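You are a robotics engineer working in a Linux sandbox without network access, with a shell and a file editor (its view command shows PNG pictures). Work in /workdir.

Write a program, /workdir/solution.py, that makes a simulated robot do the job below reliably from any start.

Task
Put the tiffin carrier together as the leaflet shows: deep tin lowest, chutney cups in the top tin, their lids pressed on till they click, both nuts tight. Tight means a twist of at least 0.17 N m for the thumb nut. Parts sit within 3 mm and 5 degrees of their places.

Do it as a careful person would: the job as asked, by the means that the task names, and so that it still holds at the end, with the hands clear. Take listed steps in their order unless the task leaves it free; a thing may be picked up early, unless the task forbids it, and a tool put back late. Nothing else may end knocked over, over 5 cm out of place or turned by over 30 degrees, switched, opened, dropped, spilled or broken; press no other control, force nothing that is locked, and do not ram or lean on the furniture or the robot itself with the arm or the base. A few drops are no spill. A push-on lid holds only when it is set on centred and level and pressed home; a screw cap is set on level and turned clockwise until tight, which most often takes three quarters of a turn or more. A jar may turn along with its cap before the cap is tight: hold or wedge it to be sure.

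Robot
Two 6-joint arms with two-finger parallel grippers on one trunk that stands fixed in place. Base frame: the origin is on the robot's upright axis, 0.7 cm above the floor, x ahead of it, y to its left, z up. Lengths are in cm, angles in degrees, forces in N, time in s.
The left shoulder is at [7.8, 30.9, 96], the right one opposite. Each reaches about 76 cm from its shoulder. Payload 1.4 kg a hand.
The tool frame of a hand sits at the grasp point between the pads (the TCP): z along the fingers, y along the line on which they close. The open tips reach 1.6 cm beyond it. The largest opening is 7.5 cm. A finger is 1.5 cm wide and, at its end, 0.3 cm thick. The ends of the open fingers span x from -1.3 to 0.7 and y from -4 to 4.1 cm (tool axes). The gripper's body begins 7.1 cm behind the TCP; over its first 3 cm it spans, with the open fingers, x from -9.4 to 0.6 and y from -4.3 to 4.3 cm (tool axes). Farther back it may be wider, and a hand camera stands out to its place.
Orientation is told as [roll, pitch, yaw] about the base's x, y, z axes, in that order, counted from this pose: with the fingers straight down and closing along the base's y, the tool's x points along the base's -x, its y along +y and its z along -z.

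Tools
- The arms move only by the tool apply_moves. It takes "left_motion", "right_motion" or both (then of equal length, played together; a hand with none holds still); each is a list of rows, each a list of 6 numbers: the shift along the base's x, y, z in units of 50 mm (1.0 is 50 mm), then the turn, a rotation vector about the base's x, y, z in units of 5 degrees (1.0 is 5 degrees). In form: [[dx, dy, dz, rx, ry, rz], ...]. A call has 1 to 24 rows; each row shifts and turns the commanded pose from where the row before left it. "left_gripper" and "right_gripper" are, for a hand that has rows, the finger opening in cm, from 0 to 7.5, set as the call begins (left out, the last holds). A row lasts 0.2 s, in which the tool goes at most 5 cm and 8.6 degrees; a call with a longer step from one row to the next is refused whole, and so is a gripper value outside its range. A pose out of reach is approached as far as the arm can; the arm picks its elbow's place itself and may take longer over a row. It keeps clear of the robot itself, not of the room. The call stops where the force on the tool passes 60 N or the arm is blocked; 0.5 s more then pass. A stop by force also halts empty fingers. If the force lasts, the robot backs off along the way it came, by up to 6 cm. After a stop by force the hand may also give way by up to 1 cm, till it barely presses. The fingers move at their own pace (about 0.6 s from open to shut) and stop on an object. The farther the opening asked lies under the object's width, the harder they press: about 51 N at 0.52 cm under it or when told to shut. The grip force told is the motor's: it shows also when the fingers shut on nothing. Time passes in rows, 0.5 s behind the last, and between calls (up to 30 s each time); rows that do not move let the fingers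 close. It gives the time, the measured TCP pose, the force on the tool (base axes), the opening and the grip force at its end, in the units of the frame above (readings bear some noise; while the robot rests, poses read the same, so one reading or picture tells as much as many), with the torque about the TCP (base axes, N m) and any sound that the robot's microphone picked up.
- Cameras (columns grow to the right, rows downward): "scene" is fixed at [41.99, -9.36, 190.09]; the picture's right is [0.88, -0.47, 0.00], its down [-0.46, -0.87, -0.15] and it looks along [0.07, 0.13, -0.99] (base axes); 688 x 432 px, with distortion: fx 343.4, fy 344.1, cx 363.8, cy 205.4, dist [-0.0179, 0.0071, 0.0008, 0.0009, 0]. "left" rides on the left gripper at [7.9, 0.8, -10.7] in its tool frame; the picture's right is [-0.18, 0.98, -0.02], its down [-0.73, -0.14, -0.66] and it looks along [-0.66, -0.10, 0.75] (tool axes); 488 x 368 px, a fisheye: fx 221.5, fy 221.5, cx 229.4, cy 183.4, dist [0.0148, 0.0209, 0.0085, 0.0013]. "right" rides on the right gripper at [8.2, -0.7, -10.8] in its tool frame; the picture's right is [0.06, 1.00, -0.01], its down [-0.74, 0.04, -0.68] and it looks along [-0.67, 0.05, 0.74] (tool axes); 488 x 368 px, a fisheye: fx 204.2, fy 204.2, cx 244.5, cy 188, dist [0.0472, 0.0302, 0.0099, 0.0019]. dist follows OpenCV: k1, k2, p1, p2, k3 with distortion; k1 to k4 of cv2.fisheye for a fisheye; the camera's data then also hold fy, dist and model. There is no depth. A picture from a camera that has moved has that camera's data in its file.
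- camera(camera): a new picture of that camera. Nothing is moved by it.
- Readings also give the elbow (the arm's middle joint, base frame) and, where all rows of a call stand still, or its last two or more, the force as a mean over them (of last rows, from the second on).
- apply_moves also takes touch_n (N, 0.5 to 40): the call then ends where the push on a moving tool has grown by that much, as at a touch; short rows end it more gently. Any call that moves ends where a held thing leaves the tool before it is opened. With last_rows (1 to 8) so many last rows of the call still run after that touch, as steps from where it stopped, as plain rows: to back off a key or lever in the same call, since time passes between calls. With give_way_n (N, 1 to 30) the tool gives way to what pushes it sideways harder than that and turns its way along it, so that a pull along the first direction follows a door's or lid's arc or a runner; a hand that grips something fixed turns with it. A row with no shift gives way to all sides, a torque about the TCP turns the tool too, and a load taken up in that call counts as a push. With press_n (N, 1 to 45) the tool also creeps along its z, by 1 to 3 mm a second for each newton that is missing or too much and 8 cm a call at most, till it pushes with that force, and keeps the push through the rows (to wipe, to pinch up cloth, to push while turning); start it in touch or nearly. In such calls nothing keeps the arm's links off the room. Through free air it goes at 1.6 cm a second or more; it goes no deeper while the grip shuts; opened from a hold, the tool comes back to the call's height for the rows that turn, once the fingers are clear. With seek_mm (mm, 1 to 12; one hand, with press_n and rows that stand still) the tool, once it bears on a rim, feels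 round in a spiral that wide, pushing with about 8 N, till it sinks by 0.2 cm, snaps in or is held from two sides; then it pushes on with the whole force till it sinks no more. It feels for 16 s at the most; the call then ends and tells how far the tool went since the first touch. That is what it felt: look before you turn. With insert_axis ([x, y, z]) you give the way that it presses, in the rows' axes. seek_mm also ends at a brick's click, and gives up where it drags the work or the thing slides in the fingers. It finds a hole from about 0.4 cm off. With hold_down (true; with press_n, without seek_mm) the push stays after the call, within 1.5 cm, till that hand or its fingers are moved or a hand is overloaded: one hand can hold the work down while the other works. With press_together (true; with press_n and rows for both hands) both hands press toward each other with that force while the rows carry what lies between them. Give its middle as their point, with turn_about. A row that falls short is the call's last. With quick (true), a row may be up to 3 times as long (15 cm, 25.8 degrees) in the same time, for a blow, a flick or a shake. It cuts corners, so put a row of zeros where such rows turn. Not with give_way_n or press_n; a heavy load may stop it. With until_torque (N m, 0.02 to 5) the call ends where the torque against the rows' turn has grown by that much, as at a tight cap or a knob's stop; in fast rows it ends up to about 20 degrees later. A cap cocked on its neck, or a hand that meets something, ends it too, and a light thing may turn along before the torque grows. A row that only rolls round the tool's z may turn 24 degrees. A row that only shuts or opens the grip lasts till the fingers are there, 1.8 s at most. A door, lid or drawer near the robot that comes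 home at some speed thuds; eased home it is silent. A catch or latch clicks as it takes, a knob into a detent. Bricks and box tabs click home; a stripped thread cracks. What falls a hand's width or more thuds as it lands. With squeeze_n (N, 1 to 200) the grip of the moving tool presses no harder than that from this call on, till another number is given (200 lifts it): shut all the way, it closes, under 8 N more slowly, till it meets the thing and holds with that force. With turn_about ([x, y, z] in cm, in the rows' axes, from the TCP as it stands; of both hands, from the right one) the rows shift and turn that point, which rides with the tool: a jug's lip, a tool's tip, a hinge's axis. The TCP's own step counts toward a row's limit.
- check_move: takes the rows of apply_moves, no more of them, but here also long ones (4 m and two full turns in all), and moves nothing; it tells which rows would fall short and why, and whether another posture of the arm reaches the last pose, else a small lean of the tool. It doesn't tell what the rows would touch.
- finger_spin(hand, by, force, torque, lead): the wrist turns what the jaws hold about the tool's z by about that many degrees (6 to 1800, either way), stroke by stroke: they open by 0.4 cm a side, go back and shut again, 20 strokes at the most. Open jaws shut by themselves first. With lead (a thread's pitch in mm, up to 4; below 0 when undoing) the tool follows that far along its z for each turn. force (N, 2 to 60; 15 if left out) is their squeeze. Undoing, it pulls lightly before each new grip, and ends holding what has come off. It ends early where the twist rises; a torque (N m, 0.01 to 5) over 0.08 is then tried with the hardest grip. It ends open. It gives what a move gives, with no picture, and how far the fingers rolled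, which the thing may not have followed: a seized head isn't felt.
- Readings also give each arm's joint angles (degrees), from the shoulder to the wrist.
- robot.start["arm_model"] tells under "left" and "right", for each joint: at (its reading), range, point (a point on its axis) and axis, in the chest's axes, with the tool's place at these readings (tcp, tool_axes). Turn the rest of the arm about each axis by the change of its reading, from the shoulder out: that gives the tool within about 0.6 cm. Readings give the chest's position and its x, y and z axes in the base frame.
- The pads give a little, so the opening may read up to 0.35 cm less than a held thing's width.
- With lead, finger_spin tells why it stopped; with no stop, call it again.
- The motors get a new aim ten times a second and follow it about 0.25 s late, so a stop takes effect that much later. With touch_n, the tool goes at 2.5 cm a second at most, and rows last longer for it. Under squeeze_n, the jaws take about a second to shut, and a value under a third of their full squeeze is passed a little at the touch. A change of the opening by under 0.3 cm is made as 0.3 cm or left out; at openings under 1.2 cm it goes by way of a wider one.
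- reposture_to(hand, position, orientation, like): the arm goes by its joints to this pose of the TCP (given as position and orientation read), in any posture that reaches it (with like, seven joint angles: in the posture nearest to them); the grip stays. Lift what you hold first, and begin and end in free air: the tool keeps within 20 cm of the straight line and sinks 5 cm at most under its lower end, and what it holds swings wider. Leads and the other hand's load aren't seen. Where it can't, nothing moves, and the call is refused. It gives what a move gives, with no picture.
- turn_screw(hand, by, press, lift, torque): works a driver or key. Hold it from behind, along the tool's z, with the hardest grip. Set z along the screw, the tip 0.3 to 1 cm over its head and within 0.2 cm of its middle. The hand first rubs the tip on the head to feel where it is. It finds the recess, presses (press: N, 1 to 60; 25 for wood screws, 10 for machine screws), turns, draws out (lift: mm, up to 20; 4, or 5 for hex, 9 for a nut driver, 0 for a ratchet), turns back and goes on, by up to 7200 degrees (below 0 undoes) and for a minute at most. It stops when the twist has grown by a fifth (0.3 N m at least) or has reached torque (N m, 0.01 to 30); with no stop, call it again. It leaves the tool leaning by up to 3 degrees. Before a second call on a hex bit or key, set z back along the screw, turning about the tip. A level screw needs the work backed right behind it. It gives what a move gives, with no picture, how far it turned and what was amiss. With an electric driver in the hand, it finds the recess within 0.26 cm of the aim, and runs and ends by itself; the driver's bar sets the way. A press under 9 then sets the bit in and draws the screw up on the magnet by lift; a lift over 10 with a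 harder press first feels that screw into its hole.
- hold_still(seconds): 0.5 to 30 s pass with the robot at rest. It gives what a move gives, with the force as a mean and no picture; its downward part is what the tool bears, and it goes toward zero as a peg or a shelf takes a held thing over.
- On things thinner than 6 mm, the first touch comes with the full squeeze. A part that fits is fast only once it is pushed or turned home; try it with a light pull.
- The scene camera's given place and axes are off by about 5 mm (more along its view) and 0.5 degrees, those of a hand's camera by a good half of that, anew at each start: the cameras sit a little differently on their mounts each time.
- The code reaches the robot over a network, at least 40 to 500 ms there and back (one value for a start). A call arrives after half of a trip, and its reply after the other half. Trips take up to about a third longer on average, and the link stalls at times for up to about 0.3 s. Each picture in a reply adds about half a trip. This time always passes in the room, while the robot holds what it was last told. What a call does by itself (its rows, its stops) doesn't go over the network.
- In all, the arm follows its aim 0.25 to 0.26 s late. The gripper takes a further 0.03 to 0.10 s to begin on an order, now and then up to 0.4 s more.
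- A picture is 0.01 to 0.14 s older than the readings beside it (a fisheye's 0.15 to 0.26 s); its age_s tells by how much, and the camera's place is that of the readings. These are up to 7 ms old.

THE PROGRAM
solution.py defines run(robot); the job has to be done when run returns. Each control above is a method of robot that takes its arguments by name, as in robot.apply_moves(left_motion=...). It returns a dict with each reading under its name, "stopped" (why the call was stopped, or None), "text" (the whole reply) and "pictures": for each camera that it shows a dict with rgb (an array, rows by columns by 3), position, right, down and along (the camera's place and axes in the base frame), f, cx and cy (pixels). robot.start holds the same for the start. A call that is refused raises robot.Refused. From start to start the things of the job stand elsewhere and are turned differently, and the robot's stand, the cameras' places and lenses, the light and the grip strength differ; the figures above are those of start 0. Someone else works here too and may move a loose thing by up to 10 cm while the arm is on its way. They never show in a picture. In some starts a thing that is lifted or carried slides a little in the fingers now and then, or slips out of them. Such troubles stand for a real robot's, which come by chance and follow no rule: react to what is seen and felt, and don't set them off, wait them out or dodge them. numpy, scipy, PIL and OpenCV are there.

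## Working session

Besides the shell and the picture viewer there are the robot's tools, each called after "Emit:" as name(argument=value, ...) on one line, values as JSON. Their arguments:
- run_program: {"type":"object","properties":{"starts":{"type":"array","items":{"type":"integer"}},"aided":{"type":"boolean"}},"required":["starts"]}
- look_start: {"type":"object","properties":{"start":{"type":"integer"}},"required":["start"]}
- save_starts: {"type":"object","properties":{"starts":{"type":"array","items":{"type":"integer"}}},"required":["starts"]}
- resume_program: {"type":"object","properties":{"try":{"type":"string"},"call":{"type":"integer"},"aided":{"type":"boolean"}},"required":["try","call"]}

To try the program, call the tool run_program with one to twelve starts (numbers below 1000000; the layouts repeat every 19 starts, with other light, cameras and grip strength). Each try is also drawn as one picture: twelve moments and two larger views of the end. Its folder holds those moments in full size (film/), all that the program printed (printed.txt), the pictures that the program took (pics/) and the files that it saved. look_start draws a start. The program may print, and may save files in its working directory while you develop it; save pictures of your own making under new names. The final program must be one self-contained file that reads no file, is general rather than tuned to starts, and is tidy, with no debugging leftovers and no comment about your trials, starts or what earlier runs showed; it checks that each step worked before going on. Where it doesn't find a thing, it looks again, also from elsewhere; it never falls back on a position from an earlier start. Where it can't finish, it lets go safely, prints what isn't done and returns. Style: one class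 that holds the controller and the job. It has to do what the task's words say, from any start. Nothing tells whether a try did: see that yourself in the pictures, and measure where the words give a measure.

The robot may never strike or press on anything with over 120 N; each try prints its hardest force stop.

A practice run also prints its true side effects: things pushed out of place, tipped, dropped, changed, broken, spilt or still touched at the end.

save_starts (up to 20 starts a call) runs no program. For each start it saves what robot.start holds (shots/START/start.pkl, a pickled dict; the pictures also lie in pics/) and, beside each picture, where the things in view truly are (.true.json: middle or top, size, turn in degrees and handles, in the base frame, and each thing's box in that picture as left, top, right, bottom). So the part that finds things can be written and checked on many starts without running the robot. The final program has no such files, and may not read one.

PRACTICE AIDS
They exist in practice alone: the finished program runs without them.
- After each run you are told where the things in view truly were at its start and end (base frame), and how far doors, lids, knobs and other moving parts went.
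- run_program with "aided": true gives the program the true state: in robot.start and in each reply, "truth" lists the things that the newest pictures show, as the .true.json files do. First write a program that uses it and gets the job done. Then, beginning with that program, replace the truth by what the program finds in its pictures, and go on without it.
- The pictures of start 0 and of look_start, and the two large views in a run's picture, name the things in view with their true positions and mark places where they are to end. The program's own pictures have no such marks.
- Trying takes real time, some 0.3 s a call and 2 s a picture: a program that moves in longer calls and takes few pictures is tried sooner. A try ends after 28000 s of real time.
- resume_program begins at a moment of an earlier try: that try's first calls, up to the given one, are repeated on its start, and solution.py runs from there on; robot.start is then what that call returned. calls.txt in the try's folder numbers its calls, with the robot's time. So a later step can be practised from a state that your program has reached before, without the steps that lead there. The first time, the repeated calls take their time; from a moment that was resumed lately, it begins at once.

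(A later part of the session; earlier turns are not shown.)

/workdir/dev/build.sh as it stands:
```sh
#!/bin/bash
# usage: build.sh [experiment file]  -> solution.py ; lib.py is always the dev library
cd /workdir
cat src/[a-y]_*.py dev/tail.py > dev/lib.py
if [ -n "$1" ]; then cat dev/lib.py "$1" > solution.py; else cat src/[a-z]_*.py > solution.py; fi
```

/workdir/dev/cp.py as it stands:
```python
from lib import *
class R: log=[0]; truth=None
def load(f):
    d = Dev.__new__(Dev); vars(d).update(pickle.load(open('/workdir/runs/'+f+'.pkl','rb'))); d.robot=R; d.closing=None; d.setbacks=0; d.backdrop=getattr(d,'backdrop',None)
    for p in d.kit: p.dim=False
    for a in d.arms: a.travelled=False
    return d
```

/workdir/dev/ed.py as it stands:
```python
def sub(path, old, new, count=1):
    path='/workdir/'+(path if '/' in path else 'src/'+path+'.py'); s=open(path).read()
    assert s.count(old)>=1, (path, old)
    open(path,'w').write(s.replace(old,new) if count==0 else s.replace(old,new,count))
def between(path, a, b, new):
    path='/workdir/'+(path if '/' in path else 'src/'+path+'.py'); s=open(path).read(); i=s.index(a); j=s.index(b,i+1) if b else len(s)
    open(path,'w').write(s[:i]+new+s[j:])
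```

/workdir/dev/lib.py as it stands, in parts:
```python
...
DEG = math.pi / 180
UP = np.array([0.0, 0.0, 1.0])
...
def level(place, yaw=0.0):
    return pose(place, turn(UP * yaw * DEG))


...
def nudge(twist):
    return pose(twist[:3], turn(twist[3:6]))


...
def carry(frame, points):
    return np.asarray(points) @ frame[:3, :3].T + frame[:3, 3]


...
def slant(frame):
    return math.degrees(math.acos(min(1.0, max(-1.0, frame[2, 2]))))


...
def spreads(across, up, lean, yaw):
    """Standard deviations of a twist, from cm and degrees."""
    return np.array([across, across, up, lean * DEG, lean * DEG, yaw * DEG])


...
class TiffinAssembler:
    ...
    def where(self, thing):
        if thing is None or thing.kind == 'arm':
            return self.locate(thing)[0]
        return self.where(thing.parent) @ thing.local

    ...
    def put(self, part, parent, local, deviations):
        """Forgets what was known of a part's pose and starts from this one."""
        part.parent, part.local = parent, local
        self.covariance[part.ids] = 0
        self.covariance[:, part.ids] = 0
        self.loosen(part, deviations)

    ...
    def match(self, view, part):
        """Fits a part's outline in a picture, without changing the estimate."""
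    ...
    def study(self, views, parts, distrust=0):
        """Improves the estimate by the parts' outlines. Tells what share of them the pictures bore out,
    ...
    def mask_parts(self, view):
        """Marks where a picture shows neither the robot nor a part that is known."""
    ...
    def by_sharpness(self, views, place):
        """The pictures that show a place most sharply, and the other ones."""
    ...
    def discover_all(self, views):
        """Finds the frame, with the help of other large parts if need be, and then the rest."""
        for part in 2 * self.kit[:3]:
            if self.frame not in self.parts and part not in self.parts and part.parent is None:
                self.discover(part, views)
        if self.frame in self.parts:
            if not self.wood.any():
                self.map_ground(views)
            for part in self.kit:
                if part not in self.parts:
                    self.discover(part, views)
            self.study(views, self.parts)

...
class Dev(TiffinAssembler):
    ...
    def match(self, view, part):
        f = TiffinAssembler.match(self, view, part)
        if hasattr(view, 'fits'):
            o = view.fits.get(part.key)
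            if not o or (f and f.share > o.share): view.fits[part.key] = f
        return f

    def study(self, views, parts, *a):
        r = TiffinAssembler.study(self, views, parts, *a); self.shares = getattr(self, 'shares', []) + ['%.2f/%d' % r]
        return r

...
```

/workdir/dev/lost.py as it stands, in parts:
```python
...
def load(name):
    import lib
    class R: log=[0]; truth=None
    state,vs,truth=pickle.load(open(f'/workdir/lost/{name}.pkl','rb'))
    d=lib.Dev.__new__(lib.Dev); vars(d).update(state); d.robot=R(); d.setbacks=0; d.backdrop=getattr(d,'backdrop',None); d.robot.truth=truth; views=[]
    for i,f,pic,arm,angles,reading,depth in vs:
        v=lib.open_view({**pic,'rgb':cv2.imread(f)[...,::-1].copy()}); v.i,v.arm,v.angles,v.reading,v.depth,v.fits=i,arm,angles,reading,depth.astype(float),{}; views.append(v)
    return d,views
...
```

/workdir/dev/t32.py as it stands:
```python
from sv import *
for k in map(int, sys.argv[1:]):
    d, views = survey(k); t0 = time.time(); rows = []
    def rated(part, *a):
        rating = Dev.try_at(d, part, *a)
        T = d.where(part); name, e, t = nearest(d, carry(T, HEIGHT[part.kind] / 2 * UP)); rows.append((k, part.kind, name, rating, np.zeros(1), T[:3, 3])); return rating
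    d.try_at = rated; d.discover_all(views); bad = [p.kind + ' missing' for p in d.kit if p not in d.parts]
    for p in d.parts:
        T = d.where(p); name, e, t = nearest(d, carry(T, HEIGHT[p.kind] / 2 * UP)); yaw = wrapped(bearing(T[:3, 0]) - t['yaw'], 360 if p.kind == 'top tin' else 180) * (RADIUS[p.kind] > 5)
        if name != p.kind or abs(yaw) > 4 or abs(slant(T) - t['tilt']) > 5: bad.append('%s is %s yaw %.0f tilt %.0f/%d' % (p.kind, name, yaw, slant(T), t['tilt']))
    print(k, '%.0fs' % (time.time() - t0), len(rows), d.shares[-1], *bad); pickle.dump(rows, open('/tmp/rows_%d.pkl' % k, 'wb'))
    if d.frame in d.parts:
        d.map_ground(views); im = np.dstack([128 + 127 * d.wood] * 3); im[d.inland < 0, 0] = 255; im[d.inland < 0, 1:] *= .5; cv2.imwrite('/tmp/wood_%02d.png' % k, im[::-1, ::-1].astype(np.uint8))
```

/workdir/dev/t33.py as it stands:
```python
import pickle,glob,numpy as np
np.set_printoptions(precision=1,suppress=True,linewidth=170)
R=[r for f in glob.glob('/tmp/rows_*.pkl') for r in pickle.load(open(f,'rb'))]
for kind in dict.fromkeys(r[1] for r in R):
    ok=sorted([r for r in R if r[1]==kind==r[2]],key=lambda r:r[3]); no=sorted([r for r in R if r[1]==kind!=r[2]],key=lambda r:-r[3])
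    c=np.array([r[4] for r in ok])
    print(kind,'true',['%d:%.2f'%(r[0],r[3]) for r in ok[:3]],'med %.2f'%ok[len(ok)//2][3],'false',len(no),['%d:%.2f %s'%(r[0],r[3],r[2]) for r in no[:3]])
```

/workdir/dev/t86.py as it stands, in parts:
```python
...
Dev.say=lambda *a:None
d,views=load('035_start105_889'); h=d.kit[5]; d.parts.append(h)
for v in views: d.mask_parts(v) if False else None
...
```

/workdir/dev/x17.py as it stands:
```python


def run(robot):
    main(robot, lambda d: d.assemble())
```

View /tmp/m.png

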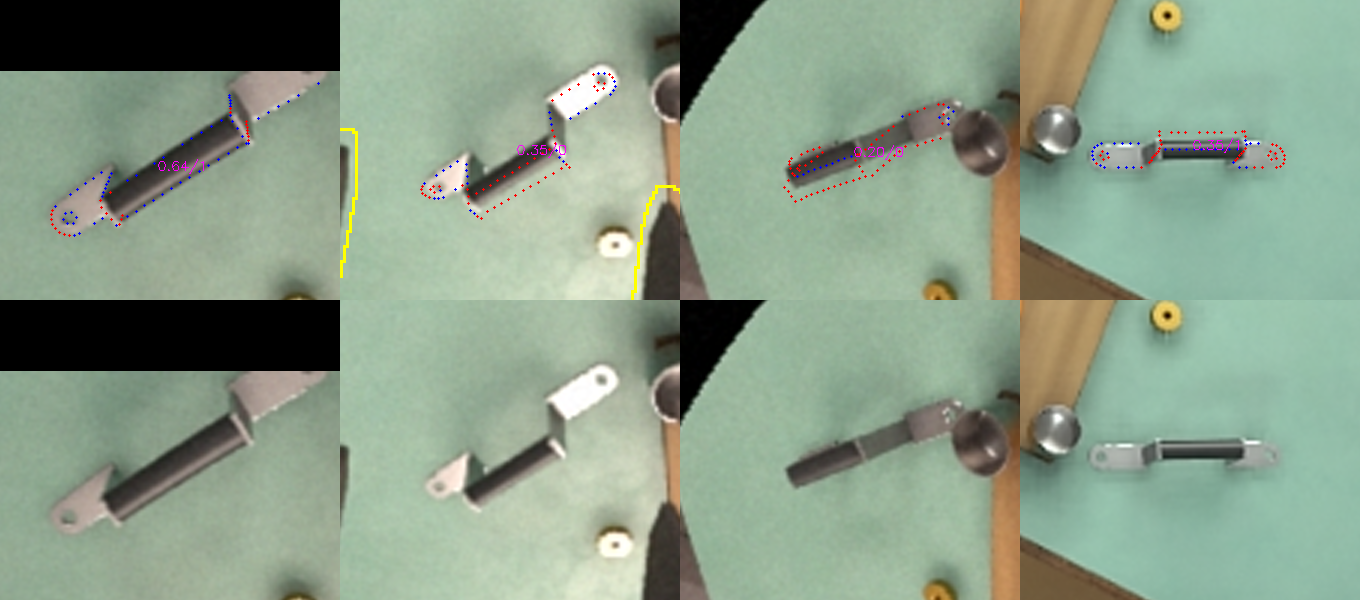

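```bash
cd /workdir; cat src/d_estimate.py
```

```text
def spreads(across, up, lean, yaw):
    """Standard deviations of a twist, from cm and degrees."""
    return np.array([across, across, up, lean * DEG, lean * DEG, yaw * DEG])


DRIFT = spreads(0.05, 0.05, 0.12, 0.1)
# How far a part may have moved since it was last seen, from little to much.
SLID = [spreads(0.03, 0, 0, 0.2), spreads(0.3, 0, 0, 2.5), spreads(1.2, 0, 0, 8)]
PLAY = spreads(0.06, 0.04, 0.2, 0.4)  # of the parts on the carrier
STIRRED = [spreads(0.03, 0.03, 0.3, 0.2), spreads(0.2, 0.2, 2, 2), spreads(0.6, 0.6, 7, 6)]
TUMBLED = STIRRED + [spreads(0.6, 0.6, 16, 10)]
# Until it is known what a picture shows, no single fit is trusted more than this.
ROUGH = np.diag(np.r_[spreads(0.2, 0.3, 2.5, 2), 0.02] ** 2)

WORK_LEVEL = 74.0  # where the search for the table top begins
BOARD = 0.8  # thickness of the boards on the table
REACH = 76.0
HANDY = np.array([43.0, -5.0, 0.0])  # where the carrier is best worked on
# Where the left hand looks at the table from: x, y, azimuth and tilt. The right hand mirrors it.
OUTLOOKS = ((35, 42, 20, 5), (50, 44, 15, 20), (56, 26, -5, 20), (49, 6, -25, 15), (38, 12, -15, 5))
CELL = 0.25
GRID = np.stack(np.meshgrid(np.arange(18, 86, CELL), np.arange(-68, 72, CELL), 0, indexing='ij'), -1)[:, :, 0]


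def on_grid(layer, points):
    return lookup(layer, ((points - GRID[0, 0]) / CELL)[..., 1::-1])


def redness(image):
    return (image[..., 0] - image[..., 1]) / (image[..., 0] + image[..., 1] + 20)


def likeness(flat, edges, yaws):
    """For each cell of a picture laid flat, how well level edges fit around it, at the best of the yaws."""
    along_y, along_x = (cv2.Sobel(flat, cv2.CV_32F, *order) / 8 for order in ((1, 0), (0, 1)))
    field = np.sum((along_x + 1j * along_y) ** 2, -1) / (np.sum(along_x ** 2 + along_y ** 2, -1) + 80)
    half, scores = int(norm(edges.points[:, :2]).max() / CELL) + 3, []
    for yaw in yaws:
        rotation, kernel = turn(UP * yaw * DEG), np.zeros((2 * half + 1, 2 * half + 1), np.complex64)
        cells = np.rint(edges.points @ rotation.T / CELL).astype(int) + half
        np.add.at(kernel, (cells[:, 0], cells[:, 1]), -(edges.tangents @ rotation.T @ [1, 1j, 0]) ** 2 / len(cells))
        scores.append(sum(cv2.filter2D(part(field).astype(np.float32), -1, part(kernel)) for part in (np.real, np.imag)))
    return np.max(scores, 0)


class Trouble(Exception):
    """A step went wrong."""


class TiffinAssembler:
    """The robot's controller, its knowledge of the table, and the job."""

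    def __init__(self, robot):
        self.robot = robot
        self.mean, self.covariance = np.zeros(0), np.zeros((0, 0))
        self.size = self.unknowns([0.03])
        self.scene_error = self.unknowns(spreads(0.5, 0.8, 0.5, 0.5))
        self.left, self.right = self.arms = [self.make_arm(name, robot.start) for name in ('left', 'right')]
        self.kit = [Record(key=key, kind=kind, parent=None, local=np.eye(4), ids=self.unknowns(np.zeros(6)),
                           seat=None, dim=False, askew=False, fast=False, turned=0.0) for key, kind in enumerate(KIT)]
        self.parts = []  # those of the kit whose place is known
        self.frame = self.kit[0]
        self.rested = True
        self.setbacks = 0  # in the present step
        self.backdrop = None  # the scene camera's view of the table without the parts
        self.closing = None  # the cup lid that a click would come from
        self.table = WORK_LEVEL
        self.wood = np.zeros(GRID.shape[:2])  # 1 on a board, -1 on the bare table
        self.inland = np.full(GRID.shape[:2], 9.0)  # how far each cell is from the table's edge

    def make_arm(self, name, start):
        model, chest = start['arm_model'][name], np.array(start['chest position'])
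        turning = [0, 1, 3, 4, 5, 6]
        arm = Record(name=name, kind='arm', turning=turning, load=None, opening=start[name + '_width'],
                     at=np.array(model['at'])[turning], limits=np.array(model['range'])[turning],
                     points=np.array(model['point'])[turning] + chest, axes=unit(np.array(model['axis'])[turning]),
                     tool_at=pose(model['tcp'] + chest, Rotation.from_matrix(np.transpose(model['tool_axes'])).as_matrix()),
                     joint_error=self.unknowns(ERROR_SPREADS), foot_error=self.unknowns(spreads(0.9, 0.4, 0.5, 0.5)),
                     tool_error=self.unknowns(spreads(0.1, 0.1, 0.25, 0.25)), drift=self.unknowns(DRIFT),
                     mount_error=self.unknowns(spreads(0.2, 0.25, 0.3, 0.3)))
        measure_links(arm)
        arm.angles = arm.at
        self.read_arm(arm, start)
        arm.aim, arm.astray, arm.travelled, arm.way_back = arm.reading, False, False, None
        arm.mount = inverse(arm.reading) @ open_view(start['pictures'][name]).given
        arm.surfaces = {}
        return arm

    def other(self, arm):
        return self.right if arm is self.left else self.left

    # ------------------------------------------------------------ the estimate

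    def unknowns(self, deviations):
        known = len(self.mean)
        ids = known + np.arange(len(deviations))
        self.mean = np.pad(self.mean, (0, len(ids)))
        self.covariance = np.pad(self.covariance, (0, len(ids)))
        self.covariance[ids, ids] = np.square(deviations)
        return ids

    @property
    def scale(self):
        return 1 + self.mean[self.size[0]]

    def true_tool(self, arm, angles, reading):
        """Where the tool truly is at these readings, and how its twist depends on the unknowns."""
        nominal, points, axes = forward(arm, angles)
        terms = error_terms(angles, nominal, points, axes)
        bent = forward(arm, angles + terms @ self.mean[arm.joint_error])[0]
        foot = pose(arm.shoulder)
        tool = (foot @ nudge(self.mean[arm.foot_error]) @ inverse(foot) @ bent @ inverse(nominal) @ reading
                @ nudge(self.mean[arm.tool_error] + self.mean[arm.drift]))
        slope = np.zeros((6, len(self.mean)))
        slope[:, arm.joint_error] = np.vstack([np.cross(points, axes).T, axes.T]) @ terms * DEG
        slope[:, arm.foot_error] = adjoint(foot)
        slope[:, arm.tool_error] = slope[:, arm.drift] = adjoint(tool)
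        return tool, slope

    def locate(self, thing):
        """The pose of an arm's tool or of a part, and how its twist depends on the unknowns."""
        if thing is None:
            return np.eye(4), np.zeros((6, len(self.mean)))
        if thing.kind == 'arm':
            return self.true_tool(thing, thing.angles, thing.reading)
        frame, slope = self.locate(thing.parent)
        frame = frame @ thing.local
        slope[:, thing.ids] = adjoint(frame)
        return frame, slope

    def where(self, thing):
        if thing is None or thing.kind == 'arm':
            return self.locate(thing)[0]
        return self.where(thing.parent) @ thing.local

    def locate_camera(self, view):
        if view.arm is None:
            frame, slope, ids = view.given, np.zeros((6, len(self.mean))), self.scene_error
        else:
            frame, slope = self.true_tool(view.arm, view.angles, view.reading)
            frame, ids = frame @ view.arm.mount, view.arm.mount_error
        frame = frame @ nudge(self.mean[ids])
        slope[:, ids] = adjoint(frame)
        return frame, slope

    def doubt(self, part, against=None):
        """The covariance of a part's twist, in its own axes, against another thing."""
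        frame, slope = self.locate(part)
        slope = adjoint(inverse(frame)) @ (slope - self.locate(against)[1])
        return slope @ self.covariance @ slope.T

    def family(self, part):
        """A part and all that rides on it."""
        return [each for each in self.kit if each is part or each.parent is part]

    def forget(self, part):
        self.parts = [each for each in self.parts if each not in self.family(part)]
        self.attach(part, None)

    def put(self, part, parent, local, deviations):
        """Forgets what was known of a part's pose and starts from this one."""
        part.parent, part.local = parent, local
        self.covariance[part.ids] = 0
        self.covariance[:, part.ids] = 0
        self.loosen(part, deviations)

    def loosen(self, part, deviations, pivot=np.eye(4)):
        """Allows for a part having moved, by a twist about a pivot that is given in its own axes."""
        ways = adjoint(pivot) * deviations
        self.covariance[np.ix_(part.ids, part.ids)] += ways @ ways.T

    def attach(self, part, parent):
        """From now on the part rides with this parent."""
        (frame, slope), (holder, holder_slope) = self.locate(part), self.locate(parent)
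        change = np.eye(len(self.mean))
        change[part.ids] = adjoint(inverse(frame)) @ (slope - holder_slope)
        self.covariance = change @ self.covariance @ change.T
        part.parent, part.local = parent, inverse(holder) @ frame

    def snapshot(self):
        return self.mean.copy(), self.covariance.copy(), [part.local for part in self.kit]

    def restore(self, snapshot):
        self.mean, self.covariance = snapshot[0].copy(), snapshot[1].copy()
        for part, local in zip(self.kit, snapshot[2]):
            part.local = local

    def absorb(self, slope, noise, information, evidence):
        """Takes in evidence on the quantities slope @ unknowns + noise."""
        link = self.covariance @ slope.T
        gain = link @ np.linalg.inv(np.eye(len(slope)) + information @ (slope @ link + noise))
        self.mean = self.mean + gain @ evidence
        covariance = self.covariance - gain @ information @ link.T
        self.covariance = (covariance + covariance.T) / 2
        for part in self.parts:
            part.local = part.local @ nudge(self.mean[part.ids])
            self.mean[part.ids] = 0

    def assume(self, part, against, wanted, deviations):
        """Takes in that a part has this pose against another thing, within the deviations."""
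        (frame, slope), (holder, holder_slope) = self.locate(part), self.locate(against)
        off = inverse(frame) @ holder @ wanted
        information = np.diag(1 / np.square(deviations))
        self.absorb(adjoint(inverse(frame)) @ (slope - holder_slope), 0, information,
                    information @ np.r_[off[:3, 3], turn_vector(off[:3, :3])])

    # ------------------------------------------------------------ looking

    def take_picture(self, arm=None):
        """A picture from an arm's camera or from the scene camera, with the robot's own depth in it."""
        if not self.rested:
            self.send(self.left, [], rest=1)
        name = arm.name if arm else 'scene'
        view = open_view(self.robot.camera(camera=name)['pictures'][name])
        view.arm = arm
        if arm:
            arm.reading = view.given @ inverse(arm.mount)
            view.angles, view.reading = arm.angles, arm.reading
        self.mask_robot(view)
        return view

    def mask_robot(self, view):
        to_camera = inverse(self.locate_camera(view)[0])
        view.depth = np.full(view.lit.shape, np.inf)
        for arm in self.arms:
            blocks = [carry(self.where(arm), block_surface(block, 2.0)) for block in hand_blocks(arm.width, arm.mount)]
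            if arm is view.arm:
                blocks = blocks[:-2]
            else:
                joints = forward(arm, arm.angles)[1]
                corners = 4.2 * np.array(list(itertools.product((1, -1), repeat=3)))
                blocks += [np.vstack([joints[a] + corners, joints[b] + corners]) for a, b in ((1, 2), (2, 3), (3, 4))]
            for block in blocks:
                points, mask = carry(to_camera, block), np.zeros(view.lit.shape, np.uint8)
                cover(view, mask, points)
                mask = cv2.dilate(mask, np.ones((5, 5))) > 0
                view.depth[mask] = np.minimum(view.depth[mask], norm(points).min())

    def fit_fingers(self, view):
        """Finds how the camera sits on the hand."""
        (tool, slope), (camera, camera_slope) = self.locate(view.arm), self.locate_camera(view)
        frame = inverse(camera) @ tool
        slope = np.vstack([adjoint(inverse(tool)) @ (slope - camera_slope), np.zeros(len(self.mean))])
        edges = bundle(finger_outline(view.arm.width, inverse(frame)[:3, 3]))
        noise = np.diag(np.r_[spreads(0.04, 0.04, 0.1, 0.1), 0] ** 2)
        view.clear = view.lit
        found = fit(view, frame, 1.0, lambda _: edges, slope @ self.covariance @ slope.T + noise)
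        if found.share > 0.45:
            self.absorb(slope, noise, found.information, found.evidence)

    def visible_edges(self, view, part, change=np.zeros(6)):
        """The edges of a part that nothing hides in a picture, after a change of its pose."""
        camera, place = self.locate_camera(view)[0], self.where(part) @ nudge(change)
        frame = inverse(camera) @ place
        eye = inverse(frame)[:3, 3] / self.scale
        view.clear = view.lit & (view.depth > norm(frame[:3, 3]) + 2)
        edges = bundle(outline(part.kind, eye, np.clip(3 * norm(eye) / view.focal[0], 0.15, 0.6)))
        edges = subset(edges, lookup(view.clear, project(view, carry(frame, self.scale * edges.points))))
        # The edges of a cup's ring and of its lid are easily taken for its own.
        ringed = part.kind == 'cup' and part.parent is self.frame
        points, keep = carry(place, self.scale * edges.points), edges.points[:, 2] >= 0.6 * ringed
        for other in self.parts:
            to_other = inverse(self.where(other))
            eye = carry(to_other, camera[:3, 3])
            if norm(eye) < norm(frame[:3, 3]) + 20:
                tubes = SOLIDS[other.kind] + (ringed and other.kind == 'cup lid') * np.array([0, 0, 0, 0.4, -0.3, 0])
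                keep &= ~hidden(carry(to_other, points) / self.scale, eye / self.scale, tubes)
        return subset(edges, keep)

    def match(self, view, part):
        """Fits a part's outline in a picture, without changing the estimate."""
        (frame, slope), (camera, camera_slope) = self.locate(part), self.locate_camera(view)
        slope = np.vstack([adjoint(inverse(frame)) @ (slope - camera_slope), np.eye(len(self.mean))[self.size]])
        frame = inverse(camera) @ frame
        distance, yaw = norm(frame[:3, 3]), 0.05
        if part.kind in LUGGED:  # from low down, a lug tells its place poorly
            yaw = 0.25 * distance / max(1.5, inverse(frame)[2, 3] - MARKS[part.kind][0, 2])
        noise = np.diag(np.r_[spreads(0.001 * distance, 0.001 * distance, 0.1, yaw), 0.003] ** 2)
        found = fit(view, frame, self.scale, partial(self.visible_edges, view, part), slope @ self.covariance @ slope.T + noise)
        if found:
            found.slope, found.noise = slope, noise
        return found

    def seek(self, part, views, slack):
        """Moves a part, within the slack, to where its outline meets the most edges in all the pictures at once."""
        ways = np.diag(slack)
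        if part.parent in self.arms:  # it mostly slides along the pads, or swings about the line between them
            ways = np.hstack([adjoint(inverse(part.local) @ pose(UP)) * slack * [1, 0.2, 1, 0.2, 1, 0.3], ways[:, 5:] / 2])
        for share in (1.0, 0.1):
            outlines = []
            for view in views:
                edges, frame = self.visible_edges(view, part), inverse(self.locate_camera(view)[0]) @ self.where(part)
                if len(edges.points) > 12:
                    outlines.append(probes(view, *trace(view, frame, self.scale, edges), edges, 80))
            if outlines:
                part.local = part.local @ nudge(search(outlines, np.pad(share * ways @ ways.T, (0, 1))))

    def find_lugs(self, part, views):
        """Turns a round part about its axis if its lugs show much better elsewhere."""
        yaws = np.arange(-95, 85).reshape(-1, 10)
        hits, counts = np.zeros(yaws.shape), np.full(yaws.shape, 30)
        for view, row in itertools.product(views, range(len(yaws))):
            changes = np.outer(yaws[row], spreads(0, 0, 0, 1))
            edges = self.visible_edges(view, part, changes[5])
            edges = subset(edges, edges.ends)
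            if len(edges.points) > 5:
                frame = inverse(self.locate_camera(view)[0]) @ self.where(part) @ nudge(changes[5])
                hits[row] += edge_hits(probes(view, *trace(view, frame, self.scale, edges), edges, 200), changes - changes[5])
                counts[row] += len(edges.points)
        scores = hits / counts
        if scores.max() > max(0.03, scores[abs(yaws) < 3].max()) + 0.06:
            part.local = part.local @ level([0, 0, 0], yaws.flat[scores.argmax()])
            self.loosen(part, spreads(0.05, 0.05, 0.3, 2))
            self.study(views, [part])

    def study(self, views, parts, distrust=0):
        """Improves the estimate by the parts' outlines. Tells what share of them the pictures bore out,
        and how much of them there was to be seen."""
        borne, weight = 0.0, 10.0
        for view in views:
            eye = self.locate_camera(view)[0][:3, 3]
            for part in sorted(parts, key=lambda part: norm(self.where(part)[:3, 3] - eye) / RADIUS[part.kind]):
                found = self.match(view, part)
                if found:
                    if found.weight > 15 and found.share > 0.32 and found.surprise < 30:
                        self.absorb(found.slope, found.noise + distrust, found.information, found.evidence)
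                    borne += found.weight * found.share / (1 + (found.surprise / 35) ** 2)
                    weight += found.weight
        return borne / weight, weight - 10

    def follow(self, part, views, slacks):
        """Finds a part that may have moved, with all that rides on it. The least of the slacks that explains
        the pictures counts. Returns whether it was found, or None if it is out of sight."""
        before = best = self.snapshot()
        best_share, best_rank = 0.0, None
        for rank, slack in enumerate(slacks):
            self.restore(before)
            if rank > 1:
                self.seek(part, views, slack)
            self.loosen(part, slacks[min(rank, 1)])
            share, weight = self.study(views, self.family(part))
            if weight < 20 and rank == 0:
                return None
            # The wider the search and the shorter the outline, the more of it meets some edge by chance.
            chance = (0.26 + (part.parent not in self.arms) * 10 * min(rank, 2) / (weight + 40)) * (0.6 if part.dim else 1)
            if share > max(chance, 1.03 * best_share + 5 / (weight + 1)):
                best, best_share, best_rank = self.snapshot(), share, rank
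            if best_share > (0.64 if rank else 0.72) or rank == 1 and best_rank == 0 and best_share > 0.5:
                break
        self.restore(best)
        if best_share and part.kind in LUGGED:
            self.find_lugs(part, views)
        return best_share > 0

    def tie_in(self, view, parts):
        """Corrects an arm by its picture of parts at rest. In a new posture it may be much farther off than reckoned."""
        before, best, best_share = self.snapshot(), None, -1
        for factor in (0, 4, 12):
            self.restore(before)
            self.covariance[view.arm.drift, view.arm.drift] += (factor * DRIFT) ** 2
            share, weight = self.study([view], parts)
            if share > 1.1 * best_share + 0.02 + 5 / (weight + 10):
                best, best_share = self.snapshot(), max(share, 0.2)
            if best_share > 0.56:
                break
        self.restore(best)

    def look(self, arms, but=None):
        """Pictures from the arms' cameras, tied in by the parts that no hand has touched."""
        views = [self.take_picture(arm) for arm in arms]
        resting = [part for part in self.parts if part.parent not in self.arms and part is not but]
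        for view in views:
            if view.arm.travelled:
                self.tie_in(view, resting)
                self.mask_robot(view)
            else:
                self.study([view], [part for part in resting if part not in self.family(self.frame)])
            view.arm.travelled = False
        return views
```

```bash
cd /workdir; cat src/a_math.py src/c_vision.py
```

```text
"""Put a tiffin carrier together with two arms.

One Gaussian estimate holds the arms' errors, the cameras' places and the pose of every part. Each
picture improves it by fitting the parts' outlines. Grasps and paths are planned on that estimate,
and every step is checked by eye or by feel before the next one begins.
Lengths are in cm. Angles are in degrees, except in twists, which are in radians.
"""
import itertools
import math
from functools import partial
from types import SimpleNamespace as Record

import cv2
import numpy as np
from scipy.spatial.transform import Rotation

DEG = math.pi / 180
UP = np.array([0.0, 0.0, 1.0])
FINGERS_DOWN = np.diag([-1.0, 1.0, -1.0])


# ---------------------------------------------------------------- poses

def turn(vector):
    return cv2.Rodrigues(np.array(vector, float))[0]


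def turn_vector(rotation):
    return Rotation.from_matrix(rotation).as_rotvec()


def pose(place=(0, 0, 0), rotation=None):
    result = np.eye(4)
    result[:3, 3] = place
    if rotation is not None:
        result[:3, :3] = rotation
    return result


def level(place, yaw=0.0):
    return pose(place, turn(UP * yaw * DEG))


def all_round(place, step=15):
    return [level(place, yaw) for yaw in np.arange(0, 360, step)]


def nudge(twist):
    return pose(twist[:3], turn(twist[3:6]))


def inverse(frame):
    return pose(-frame[:3, 3] @ frame[:3, :3], frame[:3, :3].T)


def carry(frame, points):
    return np.asarray(points) @ frame[:3, :3].T + frame[:3, 3]


def shifted(frame, offset):
    return pose(frame[:3, 3] + offset, frame[:3, :3])


def gap(start, end):
    """The shift and the turn, both in base axes, that lead from one pose to another."""
    return np.r_[end[:3, 3] - start[:3, 3], turn_vector(end[:3, :3] @ start[:3, :3].T)]


def advanced(frame, step):
    return pose(frame[:3, 3] + step[:3], turn(step[3:]) @ frame[:3, :3])


def adjoint(frame):
    """Maps a twist in the frame's own axes to a twist about the base's origin."""
    rotation = frame[:3, :3]
    result = np.zeros((6, 6))
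    result[:3, :3] = result[3:, 3:] = rotation
    result[:3, 3:] = np.cross(frame[:3, 3], rotation.T).T
    return result


def norm(vectors):
    return np.linalg.norm(vectors, axis=-1)


def unit(vectors):
    return vectors / (norm(vectors)[..., None] + 1e-12)


def heading(azimuth):
    azimuth = np.asarray(azimuth) * DEG
    return np.stack([np.cos(azimuth), np.sin(azimuth), 0 * azimuth], -1)


def bearing(vector):
    return math.degrees(math.atan2(vector[1], vector[0]))


def wrapped(angle, period=360):
    return (angle + period / 2) % period - period / 2


def slant(frame):
    return math.degrees(math.acos(min(1.0, max(-1.0, frame[2, 2]))))


def hand_pose(place, azimuth, tilt, lean=0.0):
    """A hand that faces the azimuth, its fingers tilted forward and leaning to the left."""
    return pose(place, turn(UP * azimuth * DEG) @ turn([lean * DEG, 0, 0])
                @ turn([0, -tilt * DEG, 0]) @ FINGERS_DOWN)


def tip_pose(tip, azimuth, tilt, lean=0.0):
    """A hand with its fingertips at a point. A tilted finger reaches deepest with its near corner."""
    return hand_pose(tip, azimuth, tilt, lean) @ pose([-min(FINGER_BACK, 0.1 + tilt / 45), 0, -FINGERTIP[2]])


def way_out(tool):
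    """The way up along the pads' faces, as the shift for 1 cm of height. Fingers that tilt back leave lengthwise."""
    way = UP - tool[2, 1] * tool[:3, 1] - max(0.0, tool[2, 0]) * tool[:3, 0]
    return way / way[2]


# ---------------------------------------------------------------- arm kinematics

def forward(arm, angles):
    """The tool's pose at these joint angles, and a point and a direction of each joint's axis."""
    frame, points, axes = np.eye(4), [], []
    for point, axis, angle in zip(arm.points, arm.axes, angles - arm.at):
        point, axis = carry(frame, point), frame[:3, :3] @ axis
        rotation = turn(axis * angle * DEG)
        frame = pose(point - rotation @ point, rotation) @ frame
        points.append(point)
        axes.append(axis)
    return frame @ arm.tool_at, np.array(points), np.array(axes)


def measure_links(arm):
    """Reads the link lengths off the arm's model, in a posture that lays them all in one plane."""
    tool, points, axes = forward(arm, np.array([0.0, 0, 90, 90, 90, 0]))
    forearm = points[3] - points[2]
    arm.foot, arm.shoulder, arm.mirror = points[0], points[1], np.sign(axes[0, 2])
    arm.upper, arm.lower = norm(points[2] - points[1]), norm(forearm)
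    arm.crook = math.atan2(forearm[2], forearm[0])
    arm.drop = points[3, 2] - points[4, 2]
    arm.wrist = carry(inverse(tool), [points[5, 0], points[5, 1], points[4, 2]])


def joint_angles(arm, tool):
    """The joint angles for a tool pose, and how many degrees the elbow is from stretching out."""
    wrist = carry(tool, arm.wrist)
    swing = bearing(wrist - arm.foot)
    local = turn(UP * -swing * DEG) @ tool[:3, :3]
    pitch = math.atan2(local[0, 2], local[2, 2]) % (2 * math.pi)
    yaw = math.asin(min(1.0, max(-1.0, local[1, 2])))
    out = norm((wrist - arm.foot)[:2]) - (arm.shoulder - arm.foot)[0] - arm.drop * math.sin(pitch)
    rise = wrist[2] - arm.shoulder[2] - arm.drop * math.cos(pitch)
    cosine = (out ** 2 + rise ** 2 - arm.upper ** 2 - arm.lower ** 2) / (2 * arm.upper * arm.lower)
    bend = math.acos(min(1.0, max(-1.0, cosine)))
    lift = math.atan2(out, rise) - math.atan2(arm.lower * math.sin(bend), arm.upper + arm.lower * math.cos(bend))
    hinge = np.array([math.cos(pitch), 0, -math.sin(pitch)])
    roll = math.atan2(-hinge @ local[:, 1], hinge @ local[:, 0])
    elbow = bend + arm.crook
    angles = np.array([swing * DEG * arm.mirror, lift, elbow, pitch - lift - elbow,
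                       math.pi / 2 - yaw * arm.mirror, roll * arm.mirror]) / DEG
    return angles, bend / DEG - 18 - 500 * max(0.0, cosine - 1)


def lead(arm, angles, force, point):
    """How far the command has to lead the soft arm for it to exert this force at a point."""
    tool, points, axes = forward(arm, angles)
    torques = np.sum(np.cross(point - points, force) * axes, 1) / 100
    return gap(tool, forward(arm, angles + torques / STIFFNESS / DEG)[0])


def strain(step):
    """A lead of the command, as a share of the most that is asked of an arm."""
    return max(norm(step[:3]) / 21.5, norm(step[3:]) / DEG / 37)


def error_terms(angles, tool, points, axes):
    """What each joint's error may consist of: an offset, a wave over its turn, and sag."""
    weight = np.cross((tool[:3, 3] + points[5]) / 2 - points, -UP) / 50
    return np.hstack([np.diag(term) for term in (np.ones(6), np.sin(angles * DEG), np.cos(angles * DEG),
                                                 np.sum(weight * axes, 1))])


STIFFNESS = np.array([80, 80, 80, 10, 10, 10])  # of the joints, in N m a radian
ERROR_SPREADS = [0.1, 0.2, 0.2, 2.5, 0.8, 2.0] + 2 * [0.15, 0.2, 0.15, 0.2, 0.7, 0.2] + [0, 0.4, 0.4, 1.6, 1.0, 0]


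# ---------------------------------------------------------------- pictures

def open_view(picture):
    """A picture with its lens, and the maps that the outline fits work on."""
    rgb = np.asarray(picture['rgb'])
    view = Record(rgb=rgb, fisheye=picture.get('model') == 'fisheye', dist=picture['dist'],
                  focal=np.array([picture['f'], picture['fy']]), centre=np.array([picture['cx'], picture['cy']]),
                  smooth=cv2.GaussianBlur(rgb.astype(np.float32), (0, 0), 0.7))
    axes = np.array([picture['right'], picture['down'], picture['along']]).T
    view.given = pose(picture['position'], Rotation.from_matrix(axes).as_matrix())
    unlit = cv2.morphologyEx((rgb.max(2) < 6).astype(np.uint8), cv2.MORPH_OPEN, np.ones((5, 5)))
    glare = cv2.erode((rgb.min(2) > 240).astype(np.uint8), np.ones((7, 7)))
    view.lit = cv2.dilate(unlit, np.ones((7, 7))) + glare == 0
    view.lit[:3] = view.lit[-3:] = view.lit[:, :3] = view.lit[:, -3:] = False
    across, down = (cv2.Sobel(view.smooth, cv2.CV_32F, *order) / 8 for order in ((1, 0), (0, 1)))
    slopes = np.stack([norm(across * math.cos(a) + down * math.sin(a)) for a in np.arange(8) * math.pi / 8])
    slopes = slopes / (slopes.max(0) + 6)
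    view.slopes = np.stack([cv2.GaussianBlur(layer, (0, 0), 1.0) for layer in slopes ** 3 - np.mean(slopes ** 3, 0)])
    return view


def project(view, points):
    """Pixels of points given in the camera's axes."""
    k = view.dist
    if view.fisheye:
        radius = np.hypot(points[..., 0], points[..., 1]) + 1e-9
        angle = np.arctan2(radius, points[..., 2]).clip(0, 1.6)
        square = angle ** 2
        scale = angle * (1 + square * (k[0] + square * (k[1] + square * (k[2] + square * k[3])))) / radius
        return points[..., :2] * scale[..., None] * view.focal + view.centre
    x, y = (np.clip(points[..., axis] / np.maximum(points[..., 2], 1e-3), -3, 3) for axis in (0, 1))
    square = x * x + y * y
    scale = 1 + square * (k[0] + square * (k[1] + square * k[4]))
    return np.stack([x * scale + 2 * k[2] * x * y + k[3] * (square + 2 * x * x),
                     y * scale + 2 * k[3] * x * y + k[2] * (square + 2 * y * y)], -1) * view.focal + view.centre


def lookup(layer, pixels):
    index = np.rint(pixels).astype(int)
    return layer[index[..., 1].clip(0, layer.shape[0] - 1), index[..., 0].clip(0, layer.shape[1] - 1)]


def sample(image, pixels):
    pixels = pixels.astype(np.float32)
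    return cv2.remap(image, pixels[..., 0], pixels[..., 1], cv2.INTER_LINEAR, borderMode=cv2.BORDER_REPLICATE)


def cover(view, mask, points):
    """Marks the hull of these points, given in the camera's axes."""
    points = points[points[:, 2] > -0.1 * norm(points)]
    if len(points) > 2:
        cv2.fillConvexPoly(mask, cv2.convexHull(np.rint(project(view, points)).astype(np.int32)), 1)


def bundle(edges):
    """Edges as arrays over all their points. The ends are the points out at the rods, which tell a part's yaw."""
    points, tangents, signs, trust = zip(*edges)
    curves = np.repeat(np.arange(len(edges)), [len(curve) for curve in points])
    points = np.vstack(points)
    return Record(points=points, tangents=np.vstack(tangents), curves=curves, signs=np.array(signs)[curves],
                  trust=np.array(trust)[curves], ends=norm(points[:, :2]) > 6.05)


def subset(edges, keep):
    return Record(**{name: values[keep] for name, values in vars(edges).items()})


def trace(view, frame, scale, edges):
    """Pixels and normals of an outline, and how the pixels move with the part's twist and size."""
    points = carry(frame, scale * edges.points)
    pixels = project(view, points)
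    by_shift = np.stack([project(view, points + 0.01 * axis) - pixels for axis in frame[:3, :3].T], -1) / 0.01
    lever = edges.points[:, None]
    motion = np.concatenate([by_shift, np.cross(scale * lever, by_shift), np.sum(by_shift * lever, -1)[..., None]], -1)
    return pixels, unit(np.einsum('nij,nj->ni', by_shift, edges.tangents))[:, ::-1] * [1, -1], motion


def nearest_edges(view, pixels, normals, signs, reach):
    """For each outline point, how far along its normal the picture has an edge, and how clear that is."""
    steps = np.arange(-reach - 1, reach + 1.01, 0.5)
    across = pixels[:, None] + steps[:, None] * normals[:, None]
    along = normals[:, None, ::-1] * [1, -1]
    before, middle, after = (sample(view.smooth, across + side * along) for side in (-1, 0, 1))
    profile = (before + middle + after) / 3
    rise = (profile[:, 3:-1] - profile[:, 1:-3]) / 1.7
    slope = norm(rise) * np.where(rise.sum(-1) * signs[:, None] >= 0, 1, 0.35)
    peaks = np.zeros_like(slope)
    peaks[:, 1:-1] = slope[:, 1:-1] * (slope[:, 1:-1] >= slope[:, :-2]) * (slope[:, 1:-1] > slope[:, 2:])
    peaks *= peaks > 0.55 * norm(after - before)[:, 2:-2]
    steps = steps[2:-2]
    best = np.argmax(np.sqrt(peaks) * np.exp(-(steps / reach) ** 2), 1).clip(1, len(steps) - 2)
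    rows = np.arange(len(best))
    left, top, right = (slope[rows, best + side] for side in (-1, 0, 1))
    offset = steps[best] + 0.5 * np.clip(0.5 * (left - right) / np.minimum(left - 2 * top + right, -1e-6), -1, 1)
    return offset, np.clip((peaks[rows, best] - 3) / 9, 0, 1) * lookup(view.clear, pixels)


def probes(view, pixels, normals, motion, edges, count):
    """Some points of a traced outline, chosen by how far its edges are trusted, with the map to look them up in."""
    weights = np.cumsum(edges.trust * (1 + 2 * edges.ends))
    some = np.searchsorted(weights, np.linspace(0.004, 0.996, min(len(pixels), count)) * weights[-1])
    layers = np.rint(np.arctan2(normals[some, 1], normals[some, 0]) / (math.pi / 8)).astype(int) % 8
    return Record(slopes=view.slopes, clear=view.clear, pixels=pixels[some], motion=motion[some], layers=layers)


def edge_hits(probed, changes):
    """For each change of pose and size, how well an outline's probes lie on edges."""
    moved = probed.pixels + (changes @ probed.motion.reshape(-1, 7).T[:changes.shape[1]]).reshape(len(changes), -1, 2)
    x, y = (np.rint(moved[..., axis]).astype(int).clip(0, probed.clear.shape[1 - axis] - 1) for axis in (0, 1))
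    return np.sum(probed.slopes[probed.layers, y, x] * probed.clear[y, x], 1)


def search(outlines, prior):
    """The change of pose and size, among those the prior allows, that puts the outlines' probes on the most edges."""
    def score(changes):
        return sum(edge_hits(each, changes) for each in outlines) / len(motion)

    values, vectors = np.linalg.eigh(prior)
    root = vectors * np.sqrt(values.clip(0))
    motion = np.vstack([each.motion for each in outlines]) @ root
    sizes, axes = np.linalg.eigh(np.einsum('nij,nik->jk', motion, motion) / len(motion))
    sizes = np.sqrt(sizes.clip(1e-9))
    if sizes.max() < 1.2:
        return np.zeros(len(prior))
    random, guesses = np.random.default_rng(0), np.zeros((1, len(prior)))
    spread = 1.3 * (sizes > 0.5)
    for count, width in ((int(np.clip(40 * sizes[-1] * sizes[-2], 1000, 8000)), 2.0), (2000, 1.0), (1000, 0.5), (500, 0)):
        guesses = np.resize(guesses, (count, len(prior))) + spread * random.normal(size=(count, len(prior))) @ axes.T
        guesses = guesses[np.argsort(0.002 * np.sum(guesses ** 2, 1) - score(guesses @ root.T))[:count // 100]]
        spread = np.minimum(0.5, width / sizes) * (sizes > 0.5)
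    return root @ guesses[0]


def fit(view, frame, scale, visible, prior):
    """Fits an outline to the picture. `visible` gives the edges to be seen after a change; `prior` is the
    covariance of the part's twist against the camera and of its size. Returns the change found, the
    picture's information on it, and the share of the outline that the picture bears out."""
    change, moved = np.zeros(7), math.inf
    for searches in range(3):
        edges = visible(change)
        if len(edges.points) < 12:
            return None
        if moved > 6 and searches < 2:
            pixels, normals, motion = trace(view, frame @ nudge(change), scale + change[6], edges)
            better = search([probes(view, pixels - motion @ change, normals, motion, edges, 120)], prior)
            change, moved = better, norm(motion @ (better - change)).mean()
        else:
            break
    member = np.eye(edges.curves.max() + 1)[edges.curves]
    # A whole edge may seem displaced by glare or by an error of the model.
    slack = 0.3 ** 2 + (0.025 * view.focal[0] / norm(frame[:3, 3])) ** 2
    used = np.ones(len(member))
    for reach in (3.5, 2.5, 2.0, 2.0):
        pixels, normals, motion = trace(view, frame @ nudge(change), scale + change[6], edges)
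        offset, clarity = nearest_edges(view, pixels, normals, edges.signs, reach)
        slope = np.einsum('ni,nij->nj', normals, motion)
        target, miss = offset + slope @ change, offset
        for width in np.linspace(reach, reach / 3, 4):
            weight = used * clarity / (1 + (miss / width) ** 2) ** 2 / 0.6 ** 2
            weighted = slope.T * weight
            shared, total = weighted @ member, weight @ member + 1 / slack
            information = weighted @ slope - shared / total @ shared.T
            evidence = weighted @ target - shared / total @ (weight * target @ member)
            change = prior @ np.linalg.solve(np.eye(7) + information @ prior, evidence)
            miss = target - slope @ change
            miss -= 0.5 * member @ (weight * miss @ member / total)
        agreement = clarity * np.exp(-0.5 * (miss / 0.8) ** 2)
        if reach == 2.0:
            used = (agreement @ member / (member.sum(0) + 1) > 0.22)[edges.curves]
            used &= ~edges.ends | (agreement @ edges.ends > 0.35 * edges.ends.sum())
    weights = edges.trust * (1 + edges.ends)
    return Record(change=change, information=information, evidence=evidence, weight=weights.sum(),
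                  share=agreement @ weights / weights.sum(), pixels=pixels, agreement=agreement, edges=edges,
                  surprise=change @ np.linalg.solve(np.eye(7) + information @ prior, evidence))
```

```bash
cd /workdir/dev; cat > t87.py <<'E'
from lost import *
from lib import *
Dev.say=lambda *a:None
d,views=load('035_start105_889'); h=d.kit[5]
for v in views: d.mask_parts(v)
d.parts.append(h); print(d.mean[h.ids], d.scale)
place=np.array([47.5,-44.8,d.table]); sharp,bl=d.by_sharpness(views,place); print(d.table,[v.i for v in sharp])
d.put(h,None,level(place,120),spreads(.3,.3,1,2))
for v in sharp:
    f=d.match(v,h); print(v.i,f.share,f.surprise,f.change[:3],f.change[3:6]/DEG)
for v in sharp:
    print(d.study([v],[h]),carry(d.where(h),2.46*UP),slant(d.where(h)))
E
OMP_NUM_THREADS=1 python t87.py 2>&1 | tail
```

```text
[-0.2   0.11  0.13  0.18  0.02 -0.03] 0.9528319966271583
73.8595577871313 [879, 876, 888, 857]
879 0.6352110512598228 1.1366955632752136 [-0.01 -0.24 -0.16] [ 0.24 -0.52  0.12]
876 0.8227435668168949 1.3384004956033972 [ 0.11 -0.15 -0.09] [-0.93  0.22 -0.13]
888 0.7637710199828902 0.6339835409159527 [ 0.06 -0.06 -0.16] [-0.05 -0.56  0.16]
857 0.6019058670174892 0.3223811265248796 [ 0.01 -0.01 -0.03] [-0.5  -0.24 -0.06]
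(np.float64(0.5812189268378082), np.float64(109.0)) [ 48.07 -44.69  76.27] 10.785807879410497
(np.float64(0.32605156006695996), np.float64(118.0)) [ 48.07 -44.68  76.29] 10.700732584111837
(np.float64(0.18080452036803796), np.float64(98.0)) [ 48.07 -44.68  76.29] 10.700732584111837
(np.float64(0.3216324530986023), np.float64(116.0)) [ 48.06 -44.68  76.29] 10.783791641797768
```

```bash
cd /workdir/dev; cat > t88.py <<'E'
import cp,glob,sys
from lib import *
for f in sorted(glob.glob('/workdir/runs/035_start105/cp_*.pkl')+glob.glob('/workdir/runs/033*/cp_*.pkl')):
    d=cp.load(f[14:-4]); m=[(p.kind,d.mean[p.ids], p in d.parts) for p in d.kit if abs(d.mean[p.ids]).max()>1e-9]
    e=np.linalg.eigvalsh(d.covariance).min()
    if m or e<-1e-9: print(f[14:],m,e)
d=cp.load('035_start105/cp_04'); h=d.kit[5]; print(np.sqrt(np.diag(d.covariance)[h.ids]), h.parent, d.where(h))
E
OMP_NUM_THREADS=1 python t88.py 2>&1 | tail -20
```

```text
035_start105/cp_03.pkl [('handle', array([-0.2 ,  0.12,  0.14,  0.18,  0.02, -0.03]), False)] -1.1939144800748638e-17
035_start105/cp_04.pkl [('handle', array([-0.2 ,  0.12,  0.14,  0.18,  0.02, -0.03]), False)] -3.941555616945922e-19
035_start105/cp_06.pkl [('handle', array([-0.22,  0.29, -1.31,  0.29, -0.17,  0.  ]), False)] -2.5365195520180883e-17
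035_start105/cp_07.pkl [('handle', array([-0.22,  0.29, -1.31,  0.29, -0.17,  0.  ]), False)] -2.5365195520180883e-17
[0.13 0.12 0.13 0.01 0.01 0.  ] None [[ -0.84  -0.55  -0.01  46.82]
 [  0.55  -0.84   0.01 -44.38]
 [ -0.01  -0.     1.    73.86]
 [  0.     0.     0.     1.  ]]
```

```bash
cd /workdir/dev; cat > e.py <<'E'
from ed import *
sub('d_estimate','''        for part in self.parts:
            part.local = part.local @ nudge(self.mean[part.ids])''','''        for part in self.kit:
            part.local = part.local @ nudge(self.mean[part.ids])''')
E
python e.py; cd ..; bash dev/build.sh dev/x17.py; cd dev; cat all32.sh; time bash all32.sh 2>&1 | tail -40 | cut -c1-200
```

```text
export OMP_NUM_THREADS=1; K=$(ls ../surveys | sed 's/.pkl//' | sort -n); python t32.py $(echo "$K" | awk 'NR%2') > /tmp/a.txt & python t32.py $(echo "$K" | awk 'NR%2==0') > /tmp/b.txt; wait; cat /tmp/a.txt /tmp/b.txt | grep -v discover | tr '\n' ';'; echo; python t33.py
1 26s 20 0.71/11208;3 24s 18 0.71/10034;6 33s 30 0.63/10481;11 30s 37 0.65/11087;19 20s 17 0.70/10949;21 35s 30 0.62/10276 nut is nut yaw 0 tilt 17/0 nut is nut yaw -0 tilt 2/9;23 42s 44 0.66/10288;25
frame true ['21:0.61', '26:0.61', '11:0.63'] med 0.68 false 58 ['1:0.38 -', '9:0.36 -', '1:0.35 -']
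top tin true ['11:0.64', '23:0.64', '5:0.65'] med 0.69 false 4 ['19:0.43 shallow tin', '21:0.42 shallow tin', '2:0.41 shallow tin']
tiffin lid true ['25:0.49', '23:0.58', '6:0.59'] med 0.75 false 50 ['12:0.16 nut', '9:0.16 nut', '23:0.15 shallow tin']
deep tin true ['22:0.60', '23:0.62', '12:0.65'] med 0.69 false 14 ['23:0.45 shallow tin', '22:0.39 shallow tin', '22:0.20 -']
shallow tin true ['6:0.55', '11:0.61', '22:0.62'] med 0.69 false 14 ['6:0.21 -', '6:0.17 -', '6:0.16 cup']
handle true ['20:0.67', '1:0.70', '23:0.70'] med 0.78 false 0 []
cup lid true ['25:0.65', '12:0.69', '25:0.69'] med 0.81 false 0 []
cup true ['27:0.56', '11:0.59', '11:0.60'] med 0.72 false 34 ['27:0.45 handle', '26:0.31 -', '26:0.27 -']
nut true ['12:-0.39', '23:0.50', '23:0.50'] med 0.66 false 47 ['11:0.46 -', '23:0.44 -', '23:0.42 -']
real	4m27.739s
user	8m11.904s
sys	0m2.674s
```

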